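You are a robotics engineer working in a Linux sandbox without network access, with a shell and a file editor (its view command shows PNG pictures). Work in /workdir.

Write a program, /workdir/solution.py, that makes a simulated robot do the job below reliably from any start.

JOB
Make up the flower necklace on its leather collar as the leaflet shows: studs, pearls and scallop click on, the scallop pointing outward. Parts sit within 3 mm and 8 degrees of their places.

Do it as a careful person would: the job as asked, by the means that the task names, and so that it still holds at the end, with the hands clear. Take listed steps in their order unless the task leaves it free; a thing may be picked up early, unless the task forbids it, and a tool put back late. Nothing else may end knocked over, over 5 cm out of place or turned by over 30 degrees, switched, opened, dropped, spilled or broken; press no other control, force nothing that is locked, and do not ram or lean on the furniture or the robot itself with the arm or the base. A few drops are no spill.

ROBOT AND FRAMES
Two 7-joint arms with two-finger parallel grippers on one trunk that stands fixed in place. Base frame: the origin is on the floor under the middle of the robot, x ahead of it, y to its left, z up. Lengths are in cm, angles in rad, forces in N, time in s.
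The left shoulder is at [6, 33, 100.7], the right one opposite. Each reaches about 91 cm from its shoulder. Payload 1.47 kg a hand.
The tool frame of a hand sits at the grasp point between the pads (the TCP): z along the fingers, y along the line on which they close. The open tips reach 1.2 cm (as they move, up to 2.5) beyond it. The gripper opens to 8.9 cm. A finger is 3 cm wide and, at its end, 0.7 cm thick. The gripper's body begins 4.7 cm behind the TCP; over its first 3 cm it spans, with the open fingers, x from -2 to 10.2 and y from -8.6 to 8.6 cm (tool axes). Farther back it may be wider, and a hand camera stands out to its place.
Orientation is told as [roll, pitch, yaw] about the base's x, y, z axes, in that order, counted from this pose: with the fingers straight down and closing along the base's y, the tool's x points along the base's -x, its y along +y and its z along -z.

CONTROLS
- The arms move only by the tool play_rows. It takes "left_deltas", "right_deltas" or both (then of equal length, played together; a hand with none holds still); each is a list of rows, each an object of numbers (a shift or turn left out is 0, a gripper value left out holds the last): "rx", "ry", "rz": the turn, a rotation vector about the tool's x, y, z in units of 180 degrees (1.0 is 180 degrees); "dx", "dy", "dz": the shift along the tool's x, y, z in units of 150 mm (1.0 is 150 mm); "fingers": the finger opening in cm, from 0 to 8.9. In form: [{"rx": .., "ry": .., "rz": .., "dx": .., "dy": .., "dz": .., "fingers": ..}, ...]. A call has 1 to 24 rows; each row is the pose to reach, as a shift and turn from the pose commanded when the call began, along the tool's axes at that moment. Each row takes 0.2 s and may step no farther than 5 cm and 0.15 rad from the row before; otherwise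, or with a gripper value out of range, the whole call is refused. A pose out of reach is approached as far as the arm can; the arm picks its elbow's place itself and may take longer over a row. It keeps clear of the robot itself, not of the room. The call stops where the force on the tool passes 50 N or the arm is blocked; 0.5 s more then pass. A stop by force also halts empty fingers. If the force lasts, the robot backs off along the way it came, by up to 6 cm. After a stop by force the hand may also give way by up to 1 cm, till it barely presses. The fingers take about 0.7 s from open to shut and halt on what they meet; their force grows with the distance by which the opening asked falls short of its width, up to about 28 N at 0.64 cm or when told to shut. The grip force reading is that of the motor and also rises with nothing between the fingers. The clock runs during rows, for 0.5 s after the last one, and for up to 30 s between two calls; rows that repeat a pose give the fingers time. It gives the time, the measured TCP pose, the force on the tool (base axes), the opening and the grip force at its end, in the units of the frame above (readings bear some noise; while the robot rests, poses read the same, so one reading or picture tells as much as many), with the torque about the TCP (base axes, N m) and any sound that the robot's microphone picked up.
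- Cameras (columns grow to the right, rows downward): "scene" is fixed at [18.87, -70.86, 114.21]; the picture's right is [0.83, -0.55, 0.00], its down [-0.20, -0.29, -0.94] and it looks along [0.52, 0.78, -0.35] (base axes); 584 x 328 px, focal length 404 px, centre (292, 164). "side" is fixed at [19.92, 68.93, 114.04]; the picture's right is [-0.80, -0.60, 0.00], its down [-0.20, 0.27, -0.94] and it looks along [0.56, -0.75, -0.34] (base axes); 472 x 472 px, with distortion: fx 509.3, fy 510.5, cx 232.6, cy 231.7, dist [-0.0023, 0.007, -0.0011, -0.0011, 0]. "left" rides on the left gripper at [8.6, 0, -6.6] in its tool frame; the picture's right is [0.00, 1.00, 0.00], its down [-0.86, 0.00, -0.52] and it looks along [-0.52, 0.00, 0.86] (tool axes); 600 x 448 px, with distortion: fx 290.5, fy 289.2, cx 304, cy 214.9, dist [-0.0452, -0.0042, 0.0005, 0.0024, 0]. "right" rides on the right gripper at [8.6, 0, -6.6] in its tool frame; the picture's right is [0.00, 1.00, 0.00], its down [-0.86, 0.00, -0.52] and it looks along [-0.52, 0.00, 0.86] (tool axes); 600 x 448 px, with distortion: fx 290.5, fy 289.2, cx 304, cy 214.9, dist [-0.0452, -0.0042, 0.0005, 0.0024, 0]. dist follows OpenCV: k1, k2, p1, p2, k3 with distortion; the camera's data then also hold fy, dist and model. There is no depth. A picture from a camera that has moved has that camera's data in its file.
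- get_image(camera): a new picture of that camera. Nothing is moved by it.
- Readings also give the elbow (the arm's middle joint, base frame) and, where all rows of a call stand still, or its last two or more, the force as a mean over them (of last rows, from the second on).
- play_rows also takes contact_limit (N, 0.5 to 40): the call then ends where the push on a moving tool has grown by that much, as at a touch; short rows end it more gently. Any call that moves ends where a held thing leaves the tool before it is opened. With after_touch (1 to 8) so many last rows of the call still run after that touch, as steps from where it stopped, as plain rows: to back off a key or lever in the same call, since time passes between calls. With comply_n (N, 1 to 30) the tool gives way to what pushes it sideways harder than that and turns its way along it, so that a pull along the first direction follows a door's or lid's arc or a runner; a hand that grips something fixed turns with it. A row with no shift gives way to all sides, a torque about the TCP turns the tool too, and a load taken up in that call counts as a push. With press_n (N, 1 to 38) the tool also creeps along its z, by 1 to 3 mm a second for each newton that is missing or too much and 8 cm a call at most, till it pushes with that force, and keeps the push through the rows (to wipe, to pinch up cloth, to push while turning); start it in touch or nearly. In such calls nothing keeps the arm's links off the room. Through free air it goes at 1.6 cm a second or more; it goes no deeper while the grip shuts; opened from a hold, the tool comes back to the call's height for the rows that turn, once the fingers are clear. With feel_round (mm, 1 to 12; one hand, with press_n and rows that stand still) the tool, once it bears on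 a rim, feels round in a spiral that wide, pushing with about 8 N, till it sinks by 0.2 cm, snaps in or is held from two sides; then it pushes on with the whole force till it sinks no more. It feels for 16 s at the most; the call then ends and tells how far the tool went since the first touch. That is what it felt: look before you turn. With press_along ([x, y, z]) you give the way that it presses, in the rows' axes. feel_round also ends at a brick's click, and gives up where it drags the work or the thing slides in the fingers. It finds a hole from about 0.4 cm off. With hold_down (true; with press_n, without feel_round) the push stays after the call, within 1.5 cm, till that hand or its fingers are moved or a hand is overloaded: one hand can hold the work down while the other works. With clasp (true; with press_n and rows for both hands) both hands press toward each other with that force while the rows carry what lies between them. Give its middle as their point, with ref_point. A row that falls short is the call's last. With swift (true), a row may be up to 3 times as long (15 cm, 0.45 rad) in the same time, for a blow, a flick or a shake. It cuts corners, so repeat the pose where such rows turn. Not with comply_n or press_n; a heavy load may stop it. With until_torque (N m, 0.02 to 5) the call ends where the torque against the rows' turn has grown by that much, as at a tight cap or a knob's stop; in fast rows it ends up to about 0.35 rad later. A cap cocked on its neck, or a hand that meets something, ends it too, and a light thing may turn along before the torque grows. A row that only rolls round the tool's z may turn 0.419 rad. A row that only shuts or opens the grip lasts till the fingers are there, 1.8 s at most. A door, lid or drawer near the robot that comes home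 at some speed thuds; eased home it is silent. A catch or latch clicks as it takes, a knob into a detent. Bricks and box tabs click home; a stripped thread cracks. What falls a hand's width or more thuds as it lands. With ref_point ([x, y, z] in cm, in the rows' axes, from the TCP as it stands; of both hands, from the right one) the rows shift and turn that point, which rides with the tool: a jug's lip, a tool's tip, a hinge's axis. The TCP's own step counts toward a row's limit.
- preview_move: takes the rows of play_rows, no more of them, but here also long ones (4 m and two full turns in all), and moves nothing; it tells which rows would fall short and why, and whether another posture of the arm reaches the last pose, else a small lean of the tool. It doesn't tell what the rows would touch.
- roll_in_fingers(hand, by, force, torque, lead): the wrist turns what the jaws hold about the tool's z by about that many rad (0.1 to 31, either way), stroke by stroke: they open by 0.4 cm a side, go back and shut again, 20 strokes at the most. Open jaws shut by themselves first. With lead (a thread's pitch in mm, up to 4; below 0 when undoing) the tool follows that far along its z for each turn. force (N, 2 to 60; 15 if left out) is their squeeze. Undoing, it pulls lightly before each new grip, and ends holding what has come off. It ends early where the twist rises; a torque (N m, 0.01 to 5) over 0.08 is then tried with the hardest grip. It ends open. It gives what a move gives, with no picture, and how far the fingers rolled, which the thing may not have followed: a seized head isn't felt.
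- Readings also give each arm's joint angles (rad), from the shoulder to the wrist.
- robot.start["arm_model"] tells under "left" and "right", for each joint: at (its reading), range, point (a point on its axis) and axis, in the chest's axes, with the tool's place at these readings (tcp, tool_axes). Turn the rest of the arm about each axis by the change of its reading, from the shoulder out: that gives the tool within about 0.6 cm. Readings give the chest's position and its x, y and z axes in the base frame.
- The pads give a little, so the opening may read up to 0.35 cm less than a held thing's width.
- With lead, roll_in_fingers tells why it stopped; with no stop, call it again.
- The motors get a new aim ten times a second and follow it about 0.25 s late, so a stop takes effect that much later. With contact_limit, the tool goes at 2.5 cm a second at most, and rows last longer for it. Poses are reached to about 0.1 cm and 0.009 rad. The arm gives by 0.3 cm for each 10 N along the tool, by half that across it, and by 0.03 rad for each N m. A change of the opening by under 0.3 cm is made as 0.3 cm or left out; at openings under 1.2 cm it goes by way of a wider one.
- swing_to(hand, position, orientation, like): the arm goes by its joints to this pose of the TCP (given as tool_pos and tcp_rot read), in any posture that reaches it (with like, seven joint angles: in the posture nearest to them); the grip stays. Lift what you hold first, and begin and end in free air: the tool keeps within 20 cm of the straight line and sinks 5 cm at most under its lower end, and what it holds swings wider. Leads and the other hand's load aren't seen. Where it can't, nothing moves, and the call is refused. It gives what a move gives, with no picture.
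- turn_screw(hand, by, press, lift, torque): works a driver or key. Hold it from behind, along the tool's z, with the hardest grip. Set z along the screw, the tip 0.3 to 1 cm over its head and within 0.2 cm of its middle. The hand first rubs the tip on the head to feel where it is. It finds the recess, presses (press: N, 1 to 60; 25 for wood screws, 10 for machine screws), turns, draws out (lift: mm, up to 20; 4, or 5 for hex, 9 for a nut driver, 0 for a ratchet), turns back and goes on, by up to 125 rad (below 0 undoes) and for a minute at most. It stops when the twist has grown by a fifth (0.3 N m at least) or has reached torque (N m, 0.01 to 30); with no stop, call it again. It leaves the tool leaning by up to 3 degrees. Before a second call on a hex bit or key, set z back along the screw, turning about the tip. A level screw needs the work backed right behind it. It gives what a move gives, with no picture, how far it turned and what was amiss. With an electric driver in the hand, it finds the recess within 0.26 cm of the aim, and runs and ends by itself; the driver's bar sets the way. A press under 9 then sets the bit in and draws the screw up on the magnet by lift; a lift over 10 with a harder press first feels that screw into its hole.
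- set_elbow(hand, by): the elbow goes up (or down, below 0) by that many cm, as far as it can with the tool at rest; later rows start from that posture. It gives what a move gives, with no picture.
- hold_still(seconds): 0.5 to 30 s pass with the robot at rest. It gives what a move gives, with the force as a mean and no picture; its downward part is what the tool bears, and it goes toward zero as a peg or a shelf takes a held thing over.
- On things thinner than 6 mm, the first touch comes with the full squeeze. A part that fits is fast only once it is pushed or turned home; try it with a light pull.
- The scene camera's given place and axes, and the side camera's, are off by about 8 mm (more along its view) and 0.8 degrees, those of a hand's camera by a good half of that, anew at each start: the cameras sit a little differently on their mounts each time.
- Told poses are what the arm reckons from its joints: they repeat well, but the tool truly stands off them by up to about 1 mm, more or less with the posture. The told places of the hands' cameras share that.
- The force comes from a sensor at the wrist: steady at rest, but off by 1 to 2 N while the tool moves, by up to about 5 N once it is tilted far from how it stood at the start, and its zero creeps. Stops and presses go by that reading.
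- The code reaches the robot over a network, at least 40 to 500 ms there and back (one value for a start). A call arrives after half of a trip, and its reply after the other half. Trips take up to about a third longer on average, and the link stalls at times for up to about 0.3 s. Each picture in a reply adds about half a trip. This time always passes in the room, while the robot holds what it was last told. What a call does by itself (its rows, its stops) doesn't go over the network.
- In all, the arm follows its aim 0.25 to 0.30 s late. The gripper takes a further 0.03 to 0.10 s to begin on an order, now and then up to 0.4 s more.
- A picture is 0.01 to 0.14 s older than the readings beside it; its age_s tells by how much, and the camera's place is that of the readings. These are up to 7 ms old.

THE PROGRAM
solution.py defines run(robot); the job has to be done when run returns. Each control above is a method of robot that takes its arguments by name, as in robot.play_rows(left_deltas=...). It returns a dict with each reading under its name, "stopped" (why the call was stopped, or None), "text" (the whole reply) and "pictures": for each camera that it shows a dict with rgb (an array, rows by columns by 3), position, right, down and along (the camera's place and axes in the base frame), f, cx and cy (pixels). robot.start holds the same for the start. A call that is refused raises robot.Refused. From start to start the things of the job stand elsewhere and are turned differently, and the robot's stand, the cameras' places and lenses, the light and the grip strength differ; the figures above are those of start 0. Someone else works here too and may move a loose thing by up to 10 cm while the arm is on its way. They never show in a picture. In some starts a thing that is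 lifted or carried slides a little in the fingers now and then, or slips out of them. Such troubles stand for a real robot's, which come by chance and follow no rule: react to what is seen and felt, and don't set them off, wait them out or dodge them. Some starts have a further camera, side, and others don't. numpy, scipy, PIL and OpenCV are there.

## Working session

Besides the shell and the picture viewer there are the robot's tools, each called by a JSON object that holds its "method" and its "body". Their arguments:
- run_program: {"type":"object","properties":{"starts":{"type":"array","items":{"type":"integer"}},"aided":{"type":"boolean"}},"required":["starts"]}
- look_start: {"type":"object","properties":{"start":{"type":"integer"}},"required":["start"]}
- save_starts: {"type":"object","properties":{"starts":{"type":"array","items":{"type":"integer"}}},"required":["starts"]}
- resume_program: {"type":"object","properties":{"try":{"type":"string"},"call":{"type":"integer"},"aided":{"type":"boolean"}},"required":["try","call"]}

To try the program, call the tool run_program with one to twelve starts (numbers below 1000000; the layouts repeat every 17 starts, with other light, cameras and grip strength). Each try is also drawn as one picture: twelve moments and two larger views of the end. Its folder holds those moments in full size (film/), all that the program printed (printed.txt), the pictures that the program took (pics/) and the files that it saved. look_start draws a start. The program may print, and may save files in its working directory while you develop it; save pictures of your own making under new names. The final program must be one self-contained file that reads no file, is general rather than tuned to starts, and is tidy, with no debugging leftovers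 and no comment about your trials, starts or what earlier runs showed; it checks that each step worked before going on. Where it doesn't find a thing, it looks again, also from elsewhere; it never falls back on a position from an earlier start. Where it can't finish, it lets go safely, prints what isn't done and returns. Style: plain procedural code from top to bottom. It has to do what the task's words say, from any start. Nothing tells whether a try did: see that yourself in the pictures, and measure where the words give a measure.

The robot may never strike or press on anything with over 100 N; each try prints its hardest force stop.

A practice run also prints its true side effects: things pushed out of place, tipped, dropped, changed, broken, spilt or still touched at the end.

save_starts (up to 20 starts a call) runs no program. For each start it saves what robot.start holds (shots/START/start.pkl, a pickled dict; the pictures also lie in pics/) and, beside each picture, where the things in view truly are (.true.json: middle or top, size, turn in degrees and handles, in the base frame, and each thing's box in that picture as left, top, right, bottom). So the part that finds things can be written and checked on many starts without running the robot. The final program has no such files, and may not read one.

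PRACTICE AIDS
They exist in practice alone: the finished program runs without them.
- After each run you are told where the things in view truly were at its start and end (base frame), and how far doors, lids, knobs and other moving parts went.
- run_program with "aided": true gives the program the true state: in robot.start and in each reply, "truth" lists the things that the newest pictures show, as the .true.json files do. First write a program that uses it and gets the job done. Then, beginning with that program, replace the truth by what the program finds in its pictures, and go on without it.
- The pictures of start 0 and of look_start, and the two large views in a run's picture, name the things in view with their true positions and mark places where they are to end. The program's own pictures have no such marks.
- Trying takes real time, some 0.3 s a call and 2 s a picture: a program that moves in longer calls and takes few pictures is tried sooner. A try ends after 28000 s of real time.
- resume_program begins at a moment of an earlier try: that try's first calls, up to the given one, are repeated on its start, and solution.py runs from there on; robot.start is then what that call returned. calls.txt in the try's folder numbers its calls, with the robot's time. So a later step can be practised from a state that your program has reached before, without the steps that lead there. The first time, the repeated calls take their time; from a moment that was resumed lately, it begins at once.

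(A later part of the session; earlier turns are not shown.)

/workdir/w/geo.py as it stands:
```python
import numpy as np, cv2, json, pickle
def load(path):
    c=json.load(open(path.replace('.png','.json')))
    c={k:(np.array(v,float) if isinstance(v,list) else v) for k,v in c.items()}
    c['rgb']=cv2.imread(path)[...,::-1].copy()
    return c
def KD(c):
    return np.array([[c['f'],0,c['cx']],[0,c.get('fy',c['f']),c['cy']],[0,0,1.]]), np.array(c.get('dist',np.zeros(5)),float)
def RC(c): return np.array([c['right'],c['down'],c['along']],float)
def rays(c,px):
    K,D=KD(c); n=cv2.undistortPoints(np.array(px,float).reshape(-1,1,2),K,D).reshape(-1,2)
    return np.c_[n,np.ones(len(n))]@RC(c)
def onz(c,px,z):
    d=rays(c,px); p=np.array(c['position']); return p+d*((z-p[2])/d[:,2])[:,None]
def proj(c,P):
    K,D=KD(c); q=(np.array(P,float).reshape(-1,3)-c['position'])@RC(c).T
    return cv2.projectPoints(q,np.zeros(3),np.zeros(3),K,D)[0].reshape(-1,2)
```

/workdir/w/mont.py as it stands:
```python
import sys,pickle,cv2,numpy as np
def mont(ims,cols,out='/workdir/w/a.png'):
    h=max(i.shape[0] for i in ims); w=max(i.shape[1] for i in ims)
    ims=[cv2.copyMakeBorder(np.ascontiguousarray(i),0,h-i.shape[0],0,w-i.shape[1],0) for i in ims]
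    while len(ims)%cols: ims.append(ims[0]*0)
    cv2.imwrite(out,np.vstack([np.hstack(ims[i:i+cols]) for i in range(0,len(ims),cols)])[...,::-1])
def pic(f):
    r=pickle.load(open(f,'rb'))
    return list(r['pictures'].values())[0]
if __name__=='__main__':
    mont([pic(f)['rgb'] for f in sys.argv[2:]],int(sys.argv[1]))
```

View /workdir/w/b.png

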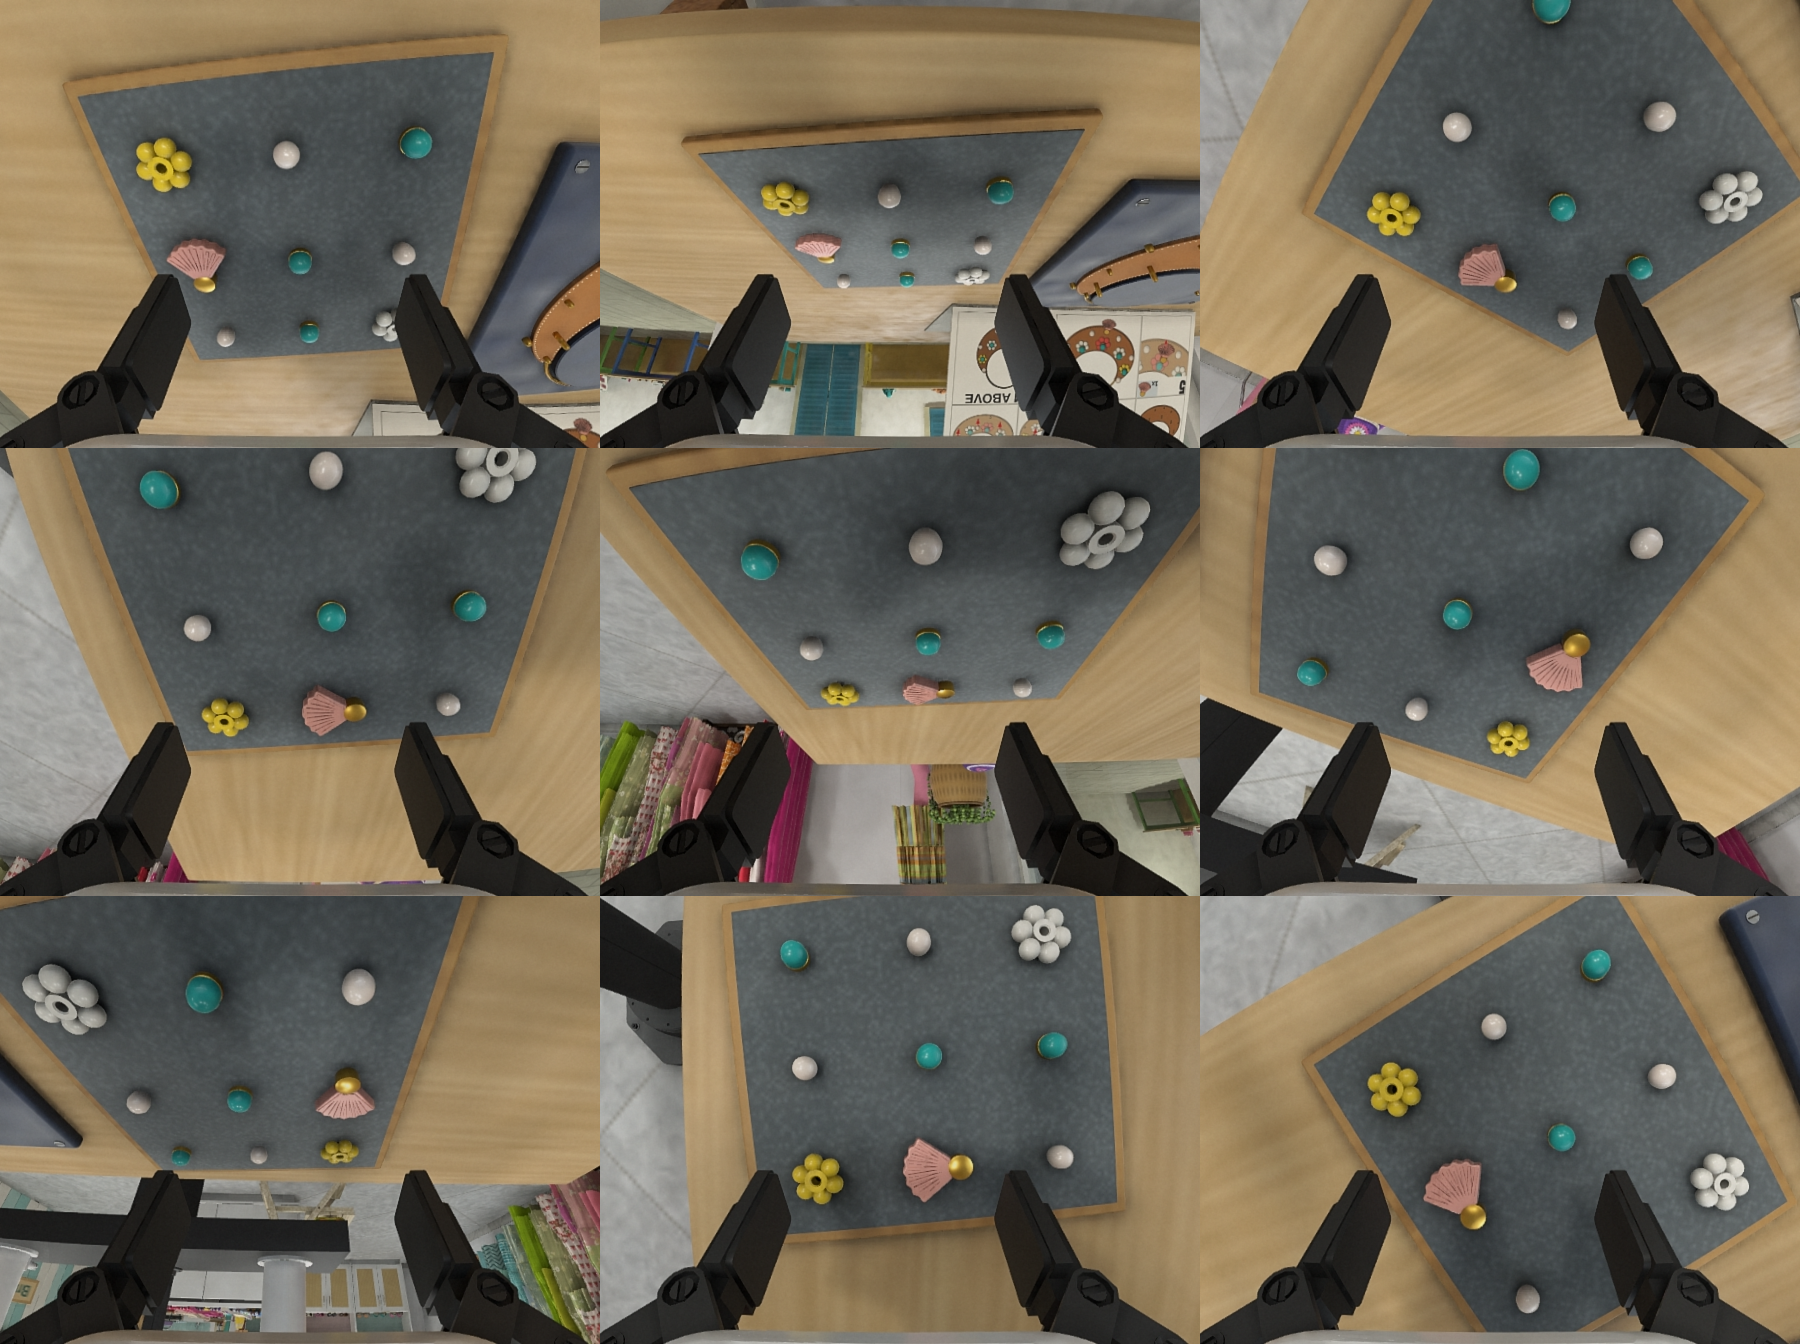

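View /workdir/w/a.png

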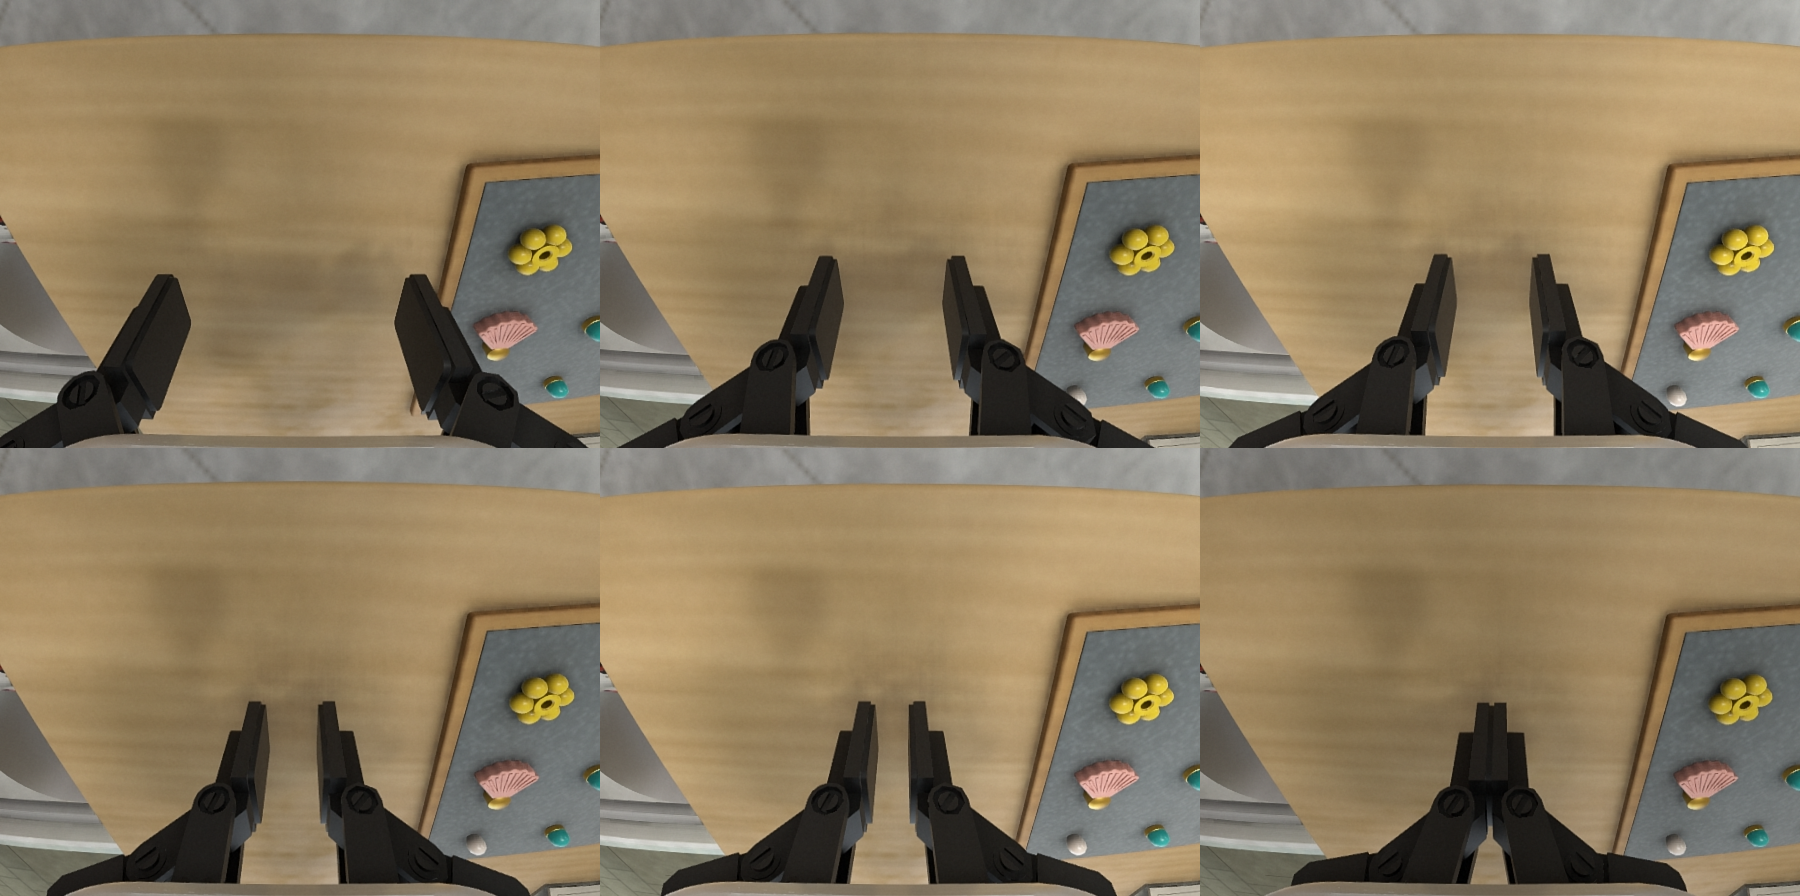

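```bash
cd /workdir/runs/004_start0; python3 -c "
import sys; sys.path.insert(0,'/workdir/w')
from mont import *
z=lambda f,x,y,w,h,s: cv2.resize(pic(f)['rgb'][y:y+h,x:x+w][::-1,::-1],None,fx=s,fy=s,interpolation=cv2.INTER_CUBIC)
a=z('b0.pkl',160,120,300,210,3); b=z('b4.pkl',215,20,300,210,3); c=z('b2.pkl',170,130,300,210,3)
d=np.vstack([np.hstack([z('t1.pkl',160,170,75,105,4)[:315],z('t4.pkl',285,175,100,85,4)[:315,:300],z('t6.pkl',308,160,75,80,4)[:315]]),np.hstack([z('t4.pkl',135,85,50,53,6)[:315],z('t4.pkl',300,72,50,53,6)[:315],z('t1.pkl',265,168,50,53,6)[:315]])])
mont([a,b,c,d],2)
"
```

```text
(no output)
```

View /workdir/w/a.png

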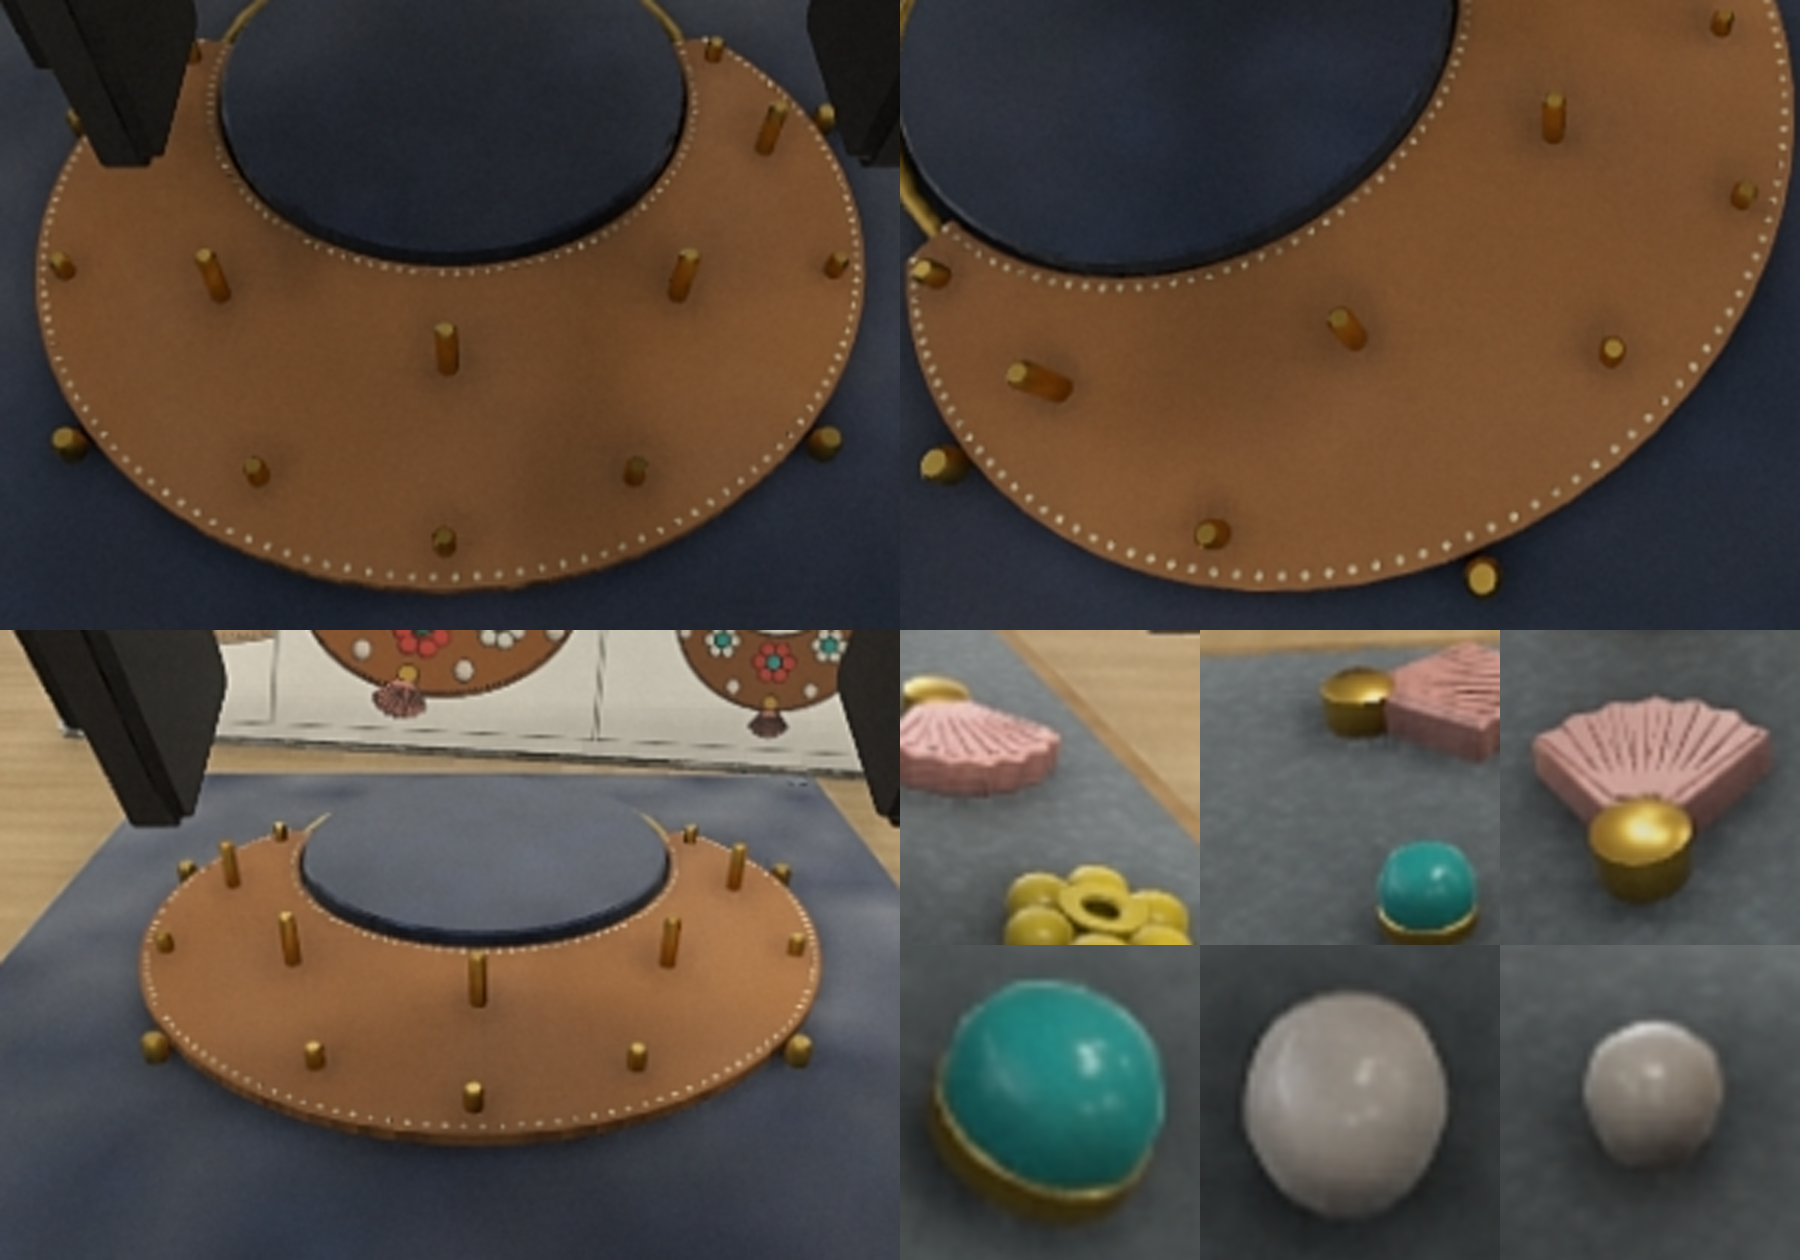

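```bash
cd /workdir/w; cat > ba0.py <<'E'
from geo import *
from mont import *
from scipy.optimize import least_squares
from scipy.spatial.transform import Rotation as Rot
from scipy import ndimage as ni
D='../runs/004_start0/'
def dots(rgb):
    f=rgb.astype(np.float32); g=f[...,2]*0.6+f[...,1]*0.4
    d=cv2.GaussianBlur(g,(0,0),0.8)-cv2.GaussianBlur(g,(0,0),2.2)
    b=cv2.GaussianBlur(f,(0,0),1.5)
    m=(d==cv2.dilate(d,np.ones((3,3))))&(d>4)&(b[...,0]-b[...,2]>20)
    m[:2]=m[-2:]=False; m[:,:2]=m[:,-2:]=False
    y,x=np.nonzero(m)
    dx=(d[y,x+1]-d[y,x-1])/2/(2*d[y,x]-d[y,x+1]-d[y,x-1]+1e-6)
    dy=(d[y+1,x]-d[y-1,x])/2/(2*d[y,x]-d[y+1,x]-d[y-1,x]+1e-6)
    return np.c_[x+dx,y+dy],d[y,x]
if __name__=='__main__':
    cs=[pic(D+'b%d.pkl'%i) for i in range(9)]
    im=np.zeros((1100,1100,3),np.uint8)
    cols=[(255,0,0),(0,255,0),(0,0,255),(255,255,0),(0,255,255),(255,0,255),(255,255,255),(255,128,0),(128,128,255)]
    for c,col in zip(cs,cols):
        p,s=dots(c['rgb']); P=onz(c,p,75.9)
        for q in P: cv2.circle(im,(int(550-(q[1]+4)*50),int(550-(q[0]-71)*50)),2,col,-1)
    cv2.imwrite('a.png',im)
E
python3 ba0.py
```

```text
(no output)
```

View /workdir/w/a.png

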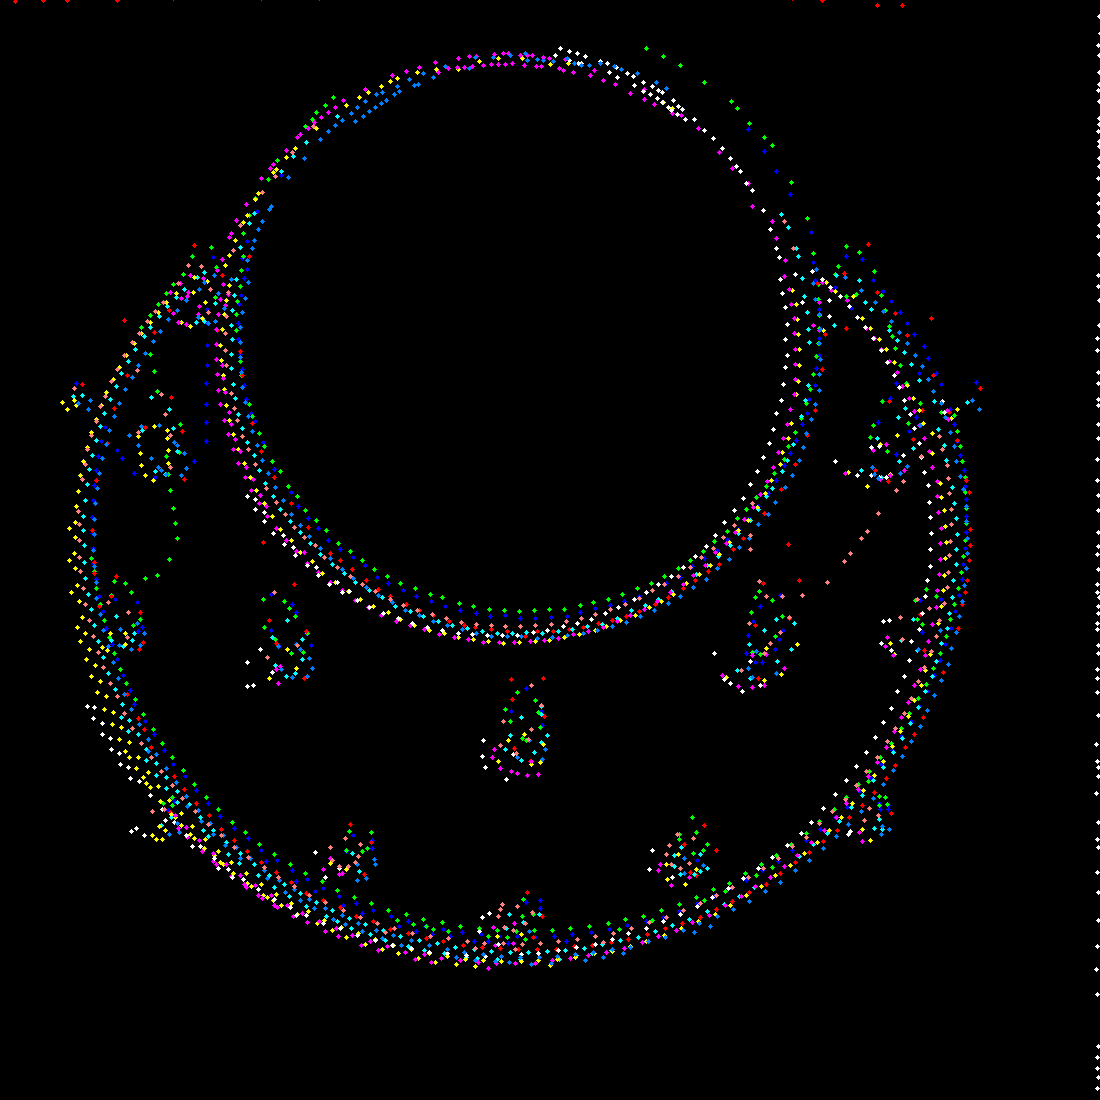

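```bash
cd /workdir/w; cat > ba1.py <<'E'
from ba0 import *
np.set_printoptions(precision=3,suppress=True,linewidth=150)
cs=[pic(D+'b%d.pkl'%i) for i in range(9)]+[pic('../runs/003_start0/c%d.pkl'%i) for i in range(2)]
def corr(c,e):
    c=dict(c); R=RC(c); R2=Rot.from_rotvec(e[3:6]).as_matrix().T@R
    c['position']=np.array(c['position'])+e[:3]@R; c['right'],c['down'],c['along']=R2
    return c
def loc(P,x):
    d=P[:,:2]-x[6:8]; a=x[8]
    return np.c_[d[:,0]*np.cos(a)+d[:,1]*np.sin(a),-d[:,0]*np.sin(a)+d[:,1]*np.cos(a)]
obs=[dots(c['rgb'])[0] for c in cs]
N=len(cs)
def res1(x,i,p):
    c=corr(corr(cs[i],x[:6]),x[13+6*i:19+6*i]); P=onz(c,p,x[9]); L=loc(P,x)
    r1=np.hypot(*L.T)-x[10]; r2=np.hypot(L[:,0]-x[12],L[:,1])-x[11]
    return np.where(abs(r1)<abs(r2),r1,r2),L,np.linalg.norm(P-c['position'],axis=1)
x=np.r_[np.zeros(6),71.5,-3.5,0,75.9,8.7,5.8,3.6,np.zeros(6*N)]
for thr,w in((0.5,30),(0.3,30),(0.15,30),(0.08,30),(0.06,1),(0.04,1)):
    sel=[]
    for i in range(N):
        r,L,d=res1(x,i,obs[i]); sel.append(obs[i][(abs(r)<thr)&(L[:,0]<4.2)])
    def f(x):
        return np.concatenate([res1(x,i,sel[i])[0] for i in range(N)]+[w*0.1*x[13:]*np.tile([1,1,1,60,60,60],N)])
    s=least_squares(f,x,loss='soft_l1',f_scale=thr/4); x=s.x
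    print(thr,sum(map(len,sel)),x[:13],np.std(s.fun[:-6*N]))
print(x[13:].reshape(-1,6)*[1,1,1,100,100,100])
pickle.dump(x,open('ba1.pkl','wb'))
import itertools
A1=[];A2=[]
for i in range(N):
    r,L,d=res1(x,i,sel[i]); o=abs(np.hypot(*L.T)-x[10])<0.1
    A1+=list(np.arctan2(L[o,1],-L[o,0])); A2+=list(np.arctan2(L[~o,1],-(L[~o,0]-x[12])))
for A in(A1,A2):
    A=np.array(A); ns=np.arange(80,220,0.01); z=np.exp(1j*ns[:,None]*A).mean(1); k=abs(z).argmax(); print(ns[k],abs(z[k]),np.angle(z[k]),A.min(),A.max())
# orthophotos
ims=[]
for i in (0,3,4,5,7,10):
    c=corr(corr(cs[i],x[:6]),x[13+6*i:19+6*i])
    u,v=np.meshgrid(np.arange(600),np.arange(500)); lx=(190-v)/30.+0; ly=(300-u)/30.
    a=x[8]; P=np.c_[x[6]+lx.ravel()*np.cos(a)-ly.ravel()*np.sin(a),x[7]+lx.ravel()*np.sin(a)+ly.ravel()*np.cos(a),np.full(lx.size,x[9])]
    m=proj(c,P).reshape(500,600,2).astype(np.float32); ims.append(cv2.remap(c['rgb'],m,None,cv2.INTER_CUBIC))
mont(ims,3)
E
python3 ba1.py
```

```text
0.5 1832 [ 0.189 -0.529  0.112 -0.019  0.015 -0.009 71.844 -3.013  0.011 75.595  8.826  5.905  3.645] 0.13535841159341636
0.3 1855 [ 0.25  -0.514 -0.567 -0.021  0.017 -0.008 72.067 -2.891  0.009 75.659  9.153  6.113  3.755] 0.07229727828101544
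0.15 1757 [ 0.362 -0.44  -0.734 -0.018  0.012 -0.005 72.192 -2.896  0.005 75.655  9.274  6.163  3.729] 0.055099976609981095
0.08 1514 [ 0.443 -0.388 -0.86  -0.015  0.009 -0.003 72.302 -2.899  0.004 75.64   9.376  6.209  3.703] 0.03346744277977842
0.06 1407 [-1.327 -2.281 17.593 -0.013  0.01  -0.003 66.957 -5.189  0.004 73.414  0.653  0.431  0.256] 0.0016261730577800117
0.04 2333 [-0.114  5.822  4.183  0.407  0.075 -0.198 64.424 -6.551  0.721 90.018 -0.     6.565 -2.489] 1.4997974793806262e-05
[[ 0.085  1.202  0.102 -0.     0.    -0.   ]
 [-0.024 -0.128  0.066  0.    -0.    -0.   ]
 [ 0.02  -0.03   0.022  0.     0.     0.   ]
 [ 0.053  0.02  -0.058  0.    -0.    -0.   ]
 [-0.105  0.023 -0.051  0.     0.     0.   ]
 [ 0.57  -0.021 -0.073 -0.    -0.    -0.   ]
 [-0.056  0.042  0.006  0.     0.     0.   ]
 [-0.014 -0.047 -1.046 -0.    -0.     0.   ]
 [-1.944 -0.059 -0.936 -0.     0.    -0.   ]
 [-0.024 -0.066  8.121  0.    -0.    -0.   ]
 [ 0.061  0.337  4.853 -0.     0.    -0.   ]]/workdir/w/ba1.py:34: RuntimeWarning: Mean of empty slice.
  A=np.array(A); ns=np.arange(80,220,0.01); z=np.exp(1j*ns[:,None]*A).mean(1); k=abs(z).argmax(); print(ns[k],abs(z[k]),np.angle(z[k]),A.min(),A.max())
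numpy/_core/_methods.py:136: RuntimeWarning: invalid value encountered in divide
  ret = um.true_divide(
Traceback (most recent call last):
  File "/workdir/w/ba1.py", line 34, in <module>
    A=np.array(A); ns=np.arange(80,220,0.01); z=np.exp(1j*ns[:,None]*A).mean(1); k=abs(z).argmax(); print(ns[k],abs(z[k]),np.angle(z[k]),A.min(),A.max())
                                                                                                                                         ~~~~~^^
ValueError: zero-size array to reduction operation minimum which has no identity
```

View /workdir/w/a.png

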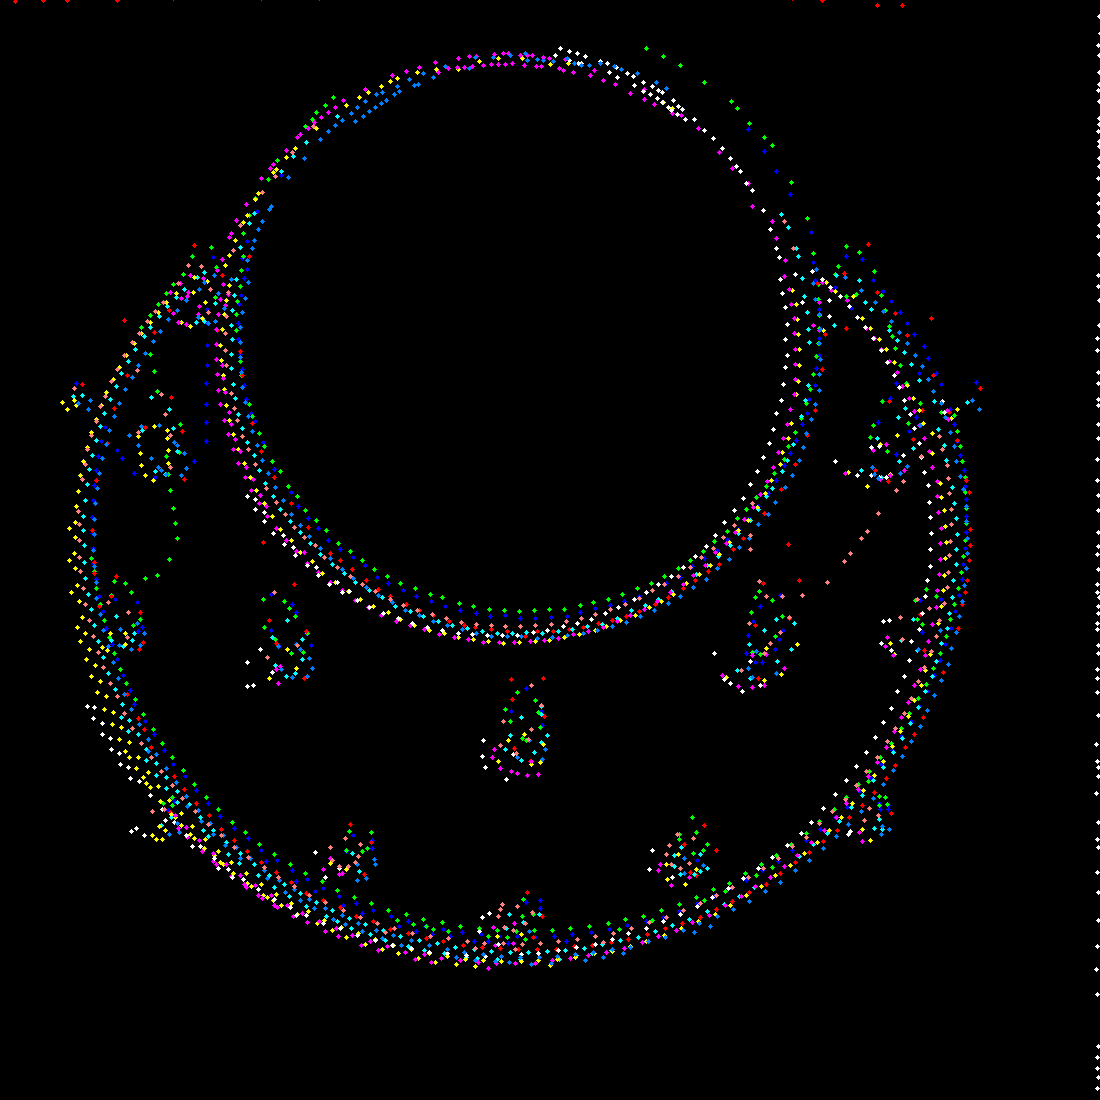

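```bash
cd /workdir/w; cat > ba1.py <<'E'
from ba0 import *
np.set_printoptions(precision=3,suppress=True,linewidth=150)
cs=[pic(D+'b%d.pkl'%i) for i in range(9)]+[pic('../runs/003_start0/c%d.pkl'%i) for i in range(2)]
def corr(c,e):
    c=dict(c); R=RC(c); R2=Rot.from_rotvec(e[3:6]).as_matrix().T@R
    c['position']=np.array(c['position'])+e[:3]@R; c['right'],c['down'],c['along']=R2
    return c
def loc(P,x):
    d=P[:,:2]-x[6:8]; a=x[8]
    return np.c_[d[:,0]*np.cos(a)+d[:,1]*np.sin(a),-d[:,0]*np.sin(a)+d[:,1]*np.cos(a)]
obs=[dots(c['rgb'])[0] for c in cs]
N=len(cs); B=17
def res1(x,i,p):
    c=corr(corr(cs[i],x[:6]),x[B+6*i:B+6+6*i]); P=onz(c,p,x[9]); L=loc(P,x)
    a1=np.arctan2(L[:,1],-L[:,0]); a2=np.arctan2(L[:,1],x[12]-L[:,0])
    r1=np.hypot(*L.T)-x[10]-x[13]*np.cos(2*a1)-x[14]*np.cos(3*a1); r2=np.hypot(L[:,0]-x[12],L[:,1])-x[11]-x[15]*np.cos(2*a2)-x[16]*np.cos(3*a2)
    d=np.linalg.norm(P-c['position'],axis=1)
    return np.where(abs(r1)<abs(r2),r1,r2)*17/d,L,d
if __name__=='__main__':
  x=np.r_[0.3,-0.4,-0.5,-0.018,0.012,-0.005,72.1,-2.9,0,75.65,9.15,6.1,3.7,np.zeros(4),np.zeros(6*N)]
  for thr,w in((0.3,30),(0.15,30),(0.1,30),(0.08,30),(0.06,3),(0.05,1),(0.04,1)):
    sel=[]
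    for i in range(N):
        r,L,d=res1(x,i,obs[i]); sel.append(obs[i][(abs(r)<thr)&(L[:,0]<4.2)])
    def f(x):
        r=np.concatenate([res1(x,i,sel[i])[0] for i in range(N)]); r=r/(1+(r/thr*2)**2)**0.25
        return np.concatenate([r,w*0.3*x[B:]*np.tile([1,1,1,60,60,60],N)])
    s=least_squares(f,x); x=s.x
    print(thr,sum(map(len,sel)),x[:B],np.std(s.fun[:-6*N]))
  print(x[B:].reshape(-1,6)*[1,1,1,100,100,100])
  pickle.dump(x,open('ba1.pkl','wb'))
  im=np.zeros((900,1200,3),np.uint8)
  for i in range(N):
    r,L,d=res1(x,i,obs[i])
    for q in L[d<22]: cv2.circle(im,(int(600-q[1]*60),int(330-q[0]*60)),1,(255,255,255),-1)
  cv2.imwrite('a.png',im)
E
python3 ba1.py
```

```text
0.3 1845 [ 0.461 -0.196 -0.907 -0.007  0.007  0.    71.74  -2.917 -0.006 75.653  9.032  6.254  4.356 -0.306  0.056  0.038 -0.005] 0.04407060802867079
0.15 1780 [ 0.456 -0.207 -0.902 -0.007  0.007  0.    71.719 -2.922 -0.004 75.641  9.018  6.25   4.363 -0.326  0.062  0.029 -0.003] 0.03129685992733992
0.1 1637 [ 0.454 -0.23  -0.893 -0.008  0.007  0.    71.714 -2.931 -0.001 75.633  9.007  6.235  4.337 -0.337  0.066  0.012  0.   ] 0.01684713154151487
0.08 1606 [ 0.45  -0.235 -0.889 -0.008  0.007 -0.    71.711 -2.932 -0.    75.628  9.004  6.236  4.339 -0.337  0.067  0.013 -0.   ] 0.013139539521149502
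0.06 1592 [ 0.452 -0.215 -0.913 -0.007  0.007 -0.001 71.705 -2.935  0.001 75.647  9.008  6.235  4.334 -0.335  0.066  0.013 -0.001] 0.009525577745481068
0.05 1594 [ 0.448 -0.217 -0.935 -0.007  0.007 -0.001 71.708 -2.935  0.001 75.654  9.015  6.241  4.339 -0.336  0.066  0.013 -0.001] 0.009140700429701313
0.04 1585 [ 0.451 -0.215 -0.936 -0.007  0.007 -0.001 71.709 -2.938  0.001 75.657  9.015  6.239  4.335 -0.335  0.066  0.011 -0.001] 0.008615974121070206
[[ 0.003 -0.015  0.009  0.023  0.009 -0.029]
 [-0.015 -0.024  0.043  0.015 -0.014 -0.032]
 [ 0.017  0.013 -0.001  0.003  0.011 -0.016]
 [-0.01  -0.008 -0.006 -0.066 -0.02   0.008]
 [ 0.002 -0.013 -0.033 -0.015  0.045  0.095]
 [ 0.006  0.025 -0.017  0.001  0.033  0.06 ]
 [ 0.007  0.01  -0.024 -0.035  0.001 -0.014]
 [-0.009  0.006  0.014  0.053 -0.045  0.071]
 [-0.015  0.001  0.009  0.065 -0.012 -0.093]
 [ 0.007  0.001 -0.002 -0.033 -0.001 -0.025]
 [ 0.006  0.003  0.008 -0.011 -0.006 -0.025]]
```

View /workdir/w/a.png

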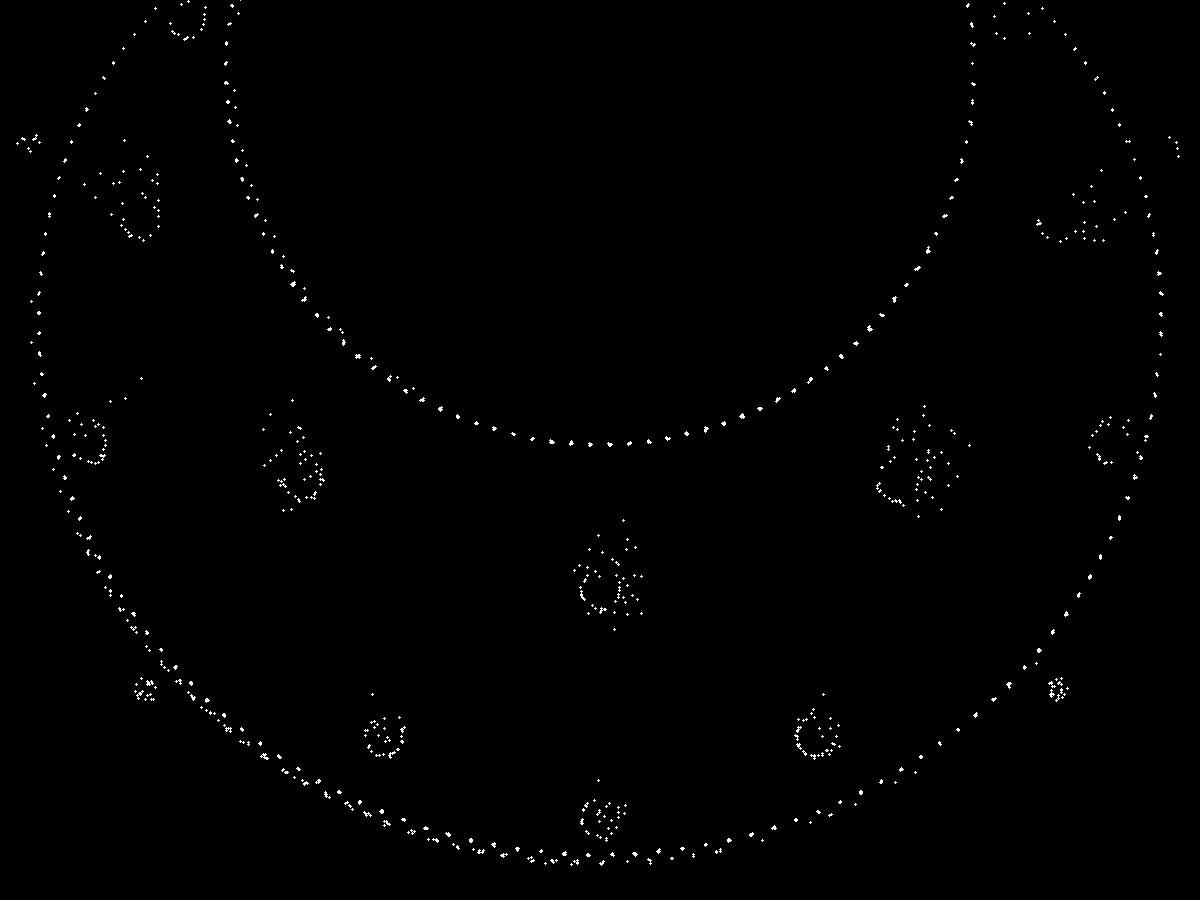

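```bash
cd /workdir/w; cat > ba2.py <<'E'
from ba1 import *
from scipy.cluster.hierarchy import fclusterdata
from scipy.spatial import cKDTree
x=pickle.load(open('ba1.pkl','rb'))
A=[]
for i in range(N):
    r,L,d=res1(x,i,obs[i]); A.append(L[(abs(r)<0.045)&(L[:,0]<5.8)&(d<26)])
A=np.vstack(A); lab=fclusterdata(A,0.1,'distance',method='average')
M=np.array([np.r_[A[lab==l].mean(0),(lab==l).sum()] for l in set(lab) if (lab==l).sum()>=3])
o=np.hypot(M[:,0]-4.33,M[:,1])>6.4
Mo=M[o][np.argsort(np.arctan2(M[o,1],-M[o,0]))]; Mi=M[~o][np.argsort(np.arctan2(M[~o,1],4.33-M[~o,0]))]
print(len(Mo),len(Mi))
print(np.linalg.norm(np.diff(Mo[:,:2],axis=0),axis=1).round(2)); print(Mo[[0,1,-2,-1]])
print(np.linalg.norm(np.diff(Mi[:,:2],axis=0),axis=1).round(2)); print(Mi[[0,1,-2,-1]])
pickle.dump((Mo,Mi),open('m0.pkl','wb'))
print(Mo[abs(Mo[:,1])<0.9],Mi[abs(Mi[:,1])<0.9])
E
python3 ba2.py
```

```text
112 70
[0.29 0.29 0.28 0.31 0.29 0.32 0.29 0.29 0.31 0.31 0.33 0.33 0.33 0.31 0.34 0.33 0.35 0.34 0.34 0.35 0.34 0.36 0.36 0.34 0.36 0.36 0.36 0.37 0.35
 0.38 0.36 0.38 0.37 0.38 0.37 0.38 0.37 0.39 0.38 0.38 0.39 0.38 0.39 0.39 0.39 0.39 0.4  0.39 0.39 0.39 0.39 0.4  0.4  0.39 0.39 0.4  0.4  0.39
 0.4  0.39 0.39 0.39 0.39 0.39 0.39 0.39 0.39 0.39 0.39 0.39 0.39 0.39 0.38 0.38 0.38 0.38 0.38 0.37 0.37 0.37 0.37 0.38 0.36 0.35 0.36 0.36 0.36
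 0.36 0.36 0.35 0.34 0.34 0.35 0.34 0.32 0.34 0.34 0.33 0.33 0.32 0.32 0.31 0.3  0.32 0.29 0.31 0.3  0.3  0.28 0.3  0.27]
[[ 5.132 -7.574  3.   ]
 [ 4.905 -7.756  5.   ]
 [ 4.922  7.75   5.   ]
 [ 5.132  7.581  5.   ]]
[0.34 0.32 0.34 0.31 0.32 0.33 0.31 0.34 0.33 0.32 0.31 0.33 0.33 0.32 0.33 0.33 0.32 0.33 0.32 0.32 0.33 0.32 0.33 0.32 0.33 0.32 0.33 0.32 0.32
 0.32 0.33 0.32 0.33 0.32 0.33 0.32 0.32 0.32 0.32 0.33 0.32 0.33 0.32 0.34 0.31 0.33 0.33 0.33 0.32 0.32 0.32 0.32 0.32 0.34 0.3  0.33 0.33 0.34
 0.32 0.31 0.33 0.33 0.32 0.33 0.33 0.34 0.3  0.32 0.34]
[[ 5.737 -6.082  7.   ]
 [ 5.397 -6.134  7.   ]
 [ 5.394  6.133  7.   ]
 [ 5.731  6.08   5.   ]]
[[-8.729 -0.592 11.   ]
 [-8.74  -0.202 10.   ]
 [-8.747  0.197 11.   ]
 [-8.728  0.593 11.   ]] [[-1.861 -0.816 10.   ]
 [-1.897 -0.488 10.   ]
 [-1.912 -0.164 10.   ]
 [-1.912  0.164  9.   ]
 [-1.897  0.482 10.   ]
 [-1.866  0.804 10.   ]]
```

```bash
cd /workdir/w; cat > ba3.py <<'E'
from ba1 import *
from scipy.spatial import cKDTree
x1=pickle.load(open('ba1.pkl','rb')); Mo,Mi=pickle.load(open('m0.pkl','rb'))
to=np.linspace(-1,1,112); ti=np.linspace(-1,1,70)
def model(m):
    xo=np.polyval(m[:5],to**2); yo=to*np.polyval(m[5:10],to**2)
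    return np.r_[np.c_[xo,yo],np.c_[m[10]-m[11]*np.cos(ti*m[12]),m[11]*np.sin(ti*m[12])]]
m=least_squares(lambda m:(model(m)-np.r_[Mo[:,:2],Mi[:,:2]]).ravel(),np.r_[np.zeros(10),4.3,6.2,1.8]).x
def W(L,x,h=0):
    a=x[8]; return np.c_[x[6]+L[:,0]*np.cos(a)-L[:,1]*np.sin(a),x[7]+L[:,0]*np.sin(a)+L[:,1]*np.cos(a),np.full(len(L),x[9]+h)]
B=23
x=np.r_[x1[:10],m,x1[17:]]
def cam(x,i): return corr(corr(cs[i],x[:6]),x[B+6*i:B+6+6*i])
if __name__=='__main__':
  for thr in (1.0,0.7):
    prs=[]
    for i in range(N):
        q=proj(cam(x,i),W(model(x[10:B]),x)); d,j=cKDTree(obs[i]).query(q); k=np.nonzero(d<thr)[0]; prs.append((k,obs[i][j[k]]))
    def f(x):
        P=W(model(x[10:B]),x)
        return np.concatenate([(proj(cam(x,i),P[k])-o).ravel() for i,(k,o) in enumerate(prs)]+[10*x[B:]*np.tile([1,1,1,60,60,60],N),[1000*(x[20]-4.335)]])
    s=least_squares(f,x); x=s.x
    print([len(k) for k,o in prs],x[:10],np.std(s.fun[:-6*N]))
  print(repr(x[10:B].round(4))); print(x[B:].reshape(-1,6)*[1,1,1,100,100,100])
  pickle.dump(x,open('ba3.pkl','wb'))
  posts=[(-4.3,0,1.35),(-2.4,5,1.35),(-2.4,-5,1.35),(1.9,7.6,1.35),(1.9,-7.6,1.35),(-8.1,0,.5),(-6.8,3.6,.5),(-6.8,-3.6,.5),(-1.9,8.5,.5),(-1.9,-8.5,.5),(5.15,6.9,.5),(5.15,-6.9,.5)]
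  ims=[]
  for hs,sl in(((1.15,1.25,1.35,1.45,1.55),posts[:5]),((0.35,0.45,0.55,0.65),posts[5:])):
   for h in hs:
    for px,py,_ in sl+sl[:12-len(sl)-5]:
        u,v=np.meshgrid(np.arange(120),np.arange(120)); L=np.c_[px+(60-v.ravel())/100,py+(60-u.ravel())/100]
        acc=[]
        for i in range(N):
            mp=proj(cam(x,i),W(L,x,h)).reshape(120,120,2).astype(np.float32); t=cv2.remap(cs[i]['rgb'],mp,None,cv2.INTER_CUBIC)
            if t[50:70,50:70,0].mean()>60: acc.append(t)
        t=np.clip(np.mean(acc,0)*1.5,0,255).astype(np.uint8); t[60,::4]=t[::4,60]=255; ims.append(t)
  mont(ims,7)
E
python3 ba3.py
```

```text
[164, 154, 123, 173, 177, 147, 137, 182, 149, 155, 170] [ 0.462 -0.216 -0.899 -0.007  0.006 -0.    71.684 -2.949 -0.    75.635] 0.1861152355915875
[161, 152, 116, 173, 176, 146, 136, 182, 148, 154, 165] [ 0.458 -0.218 -0.901 -0.007  0.006 -0.001 71.684 -2.946  0.    75.634] 0.17574316080833471
array([ -0.513,   3.932, -14.342,  24.778,  -8.713,   0.09 ,  -1.475,   8.046, -20.937,  21.845,   4.335,   6.223,   1.797])
[[ 0.007 -0.018 -0.001  0.009 -0.007 -0.005]
 [-0.012 -0.019  0.038  0.057 -0.024 -0.004]
 [ 0.005  0.005  0.01   0.037  0.053 -0.069]
 [-0.017  0.001 -0.008 -0.031  0.007 -0.008]
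 [ 0.005 -0.012 -0.032 -0.033  0.03   0.013]
 [ 0.007  0.014 -0.011 -0.064  0.028  0.004]
 [ 0.004  0.011 -0.013 -0.028 -0.013  0.037]
 [-0.009  0.008  0.01   0.022 -0.031  0.047]
 [-0.013 -0.001  0.007  0.052 -0.019 -0.038]
 [ 0.011  0.001 -0.004 -0.021 -0.006  0.01 ]
 [ 0.012  0.01   0.003  0.    -0.018  0.013]]
```

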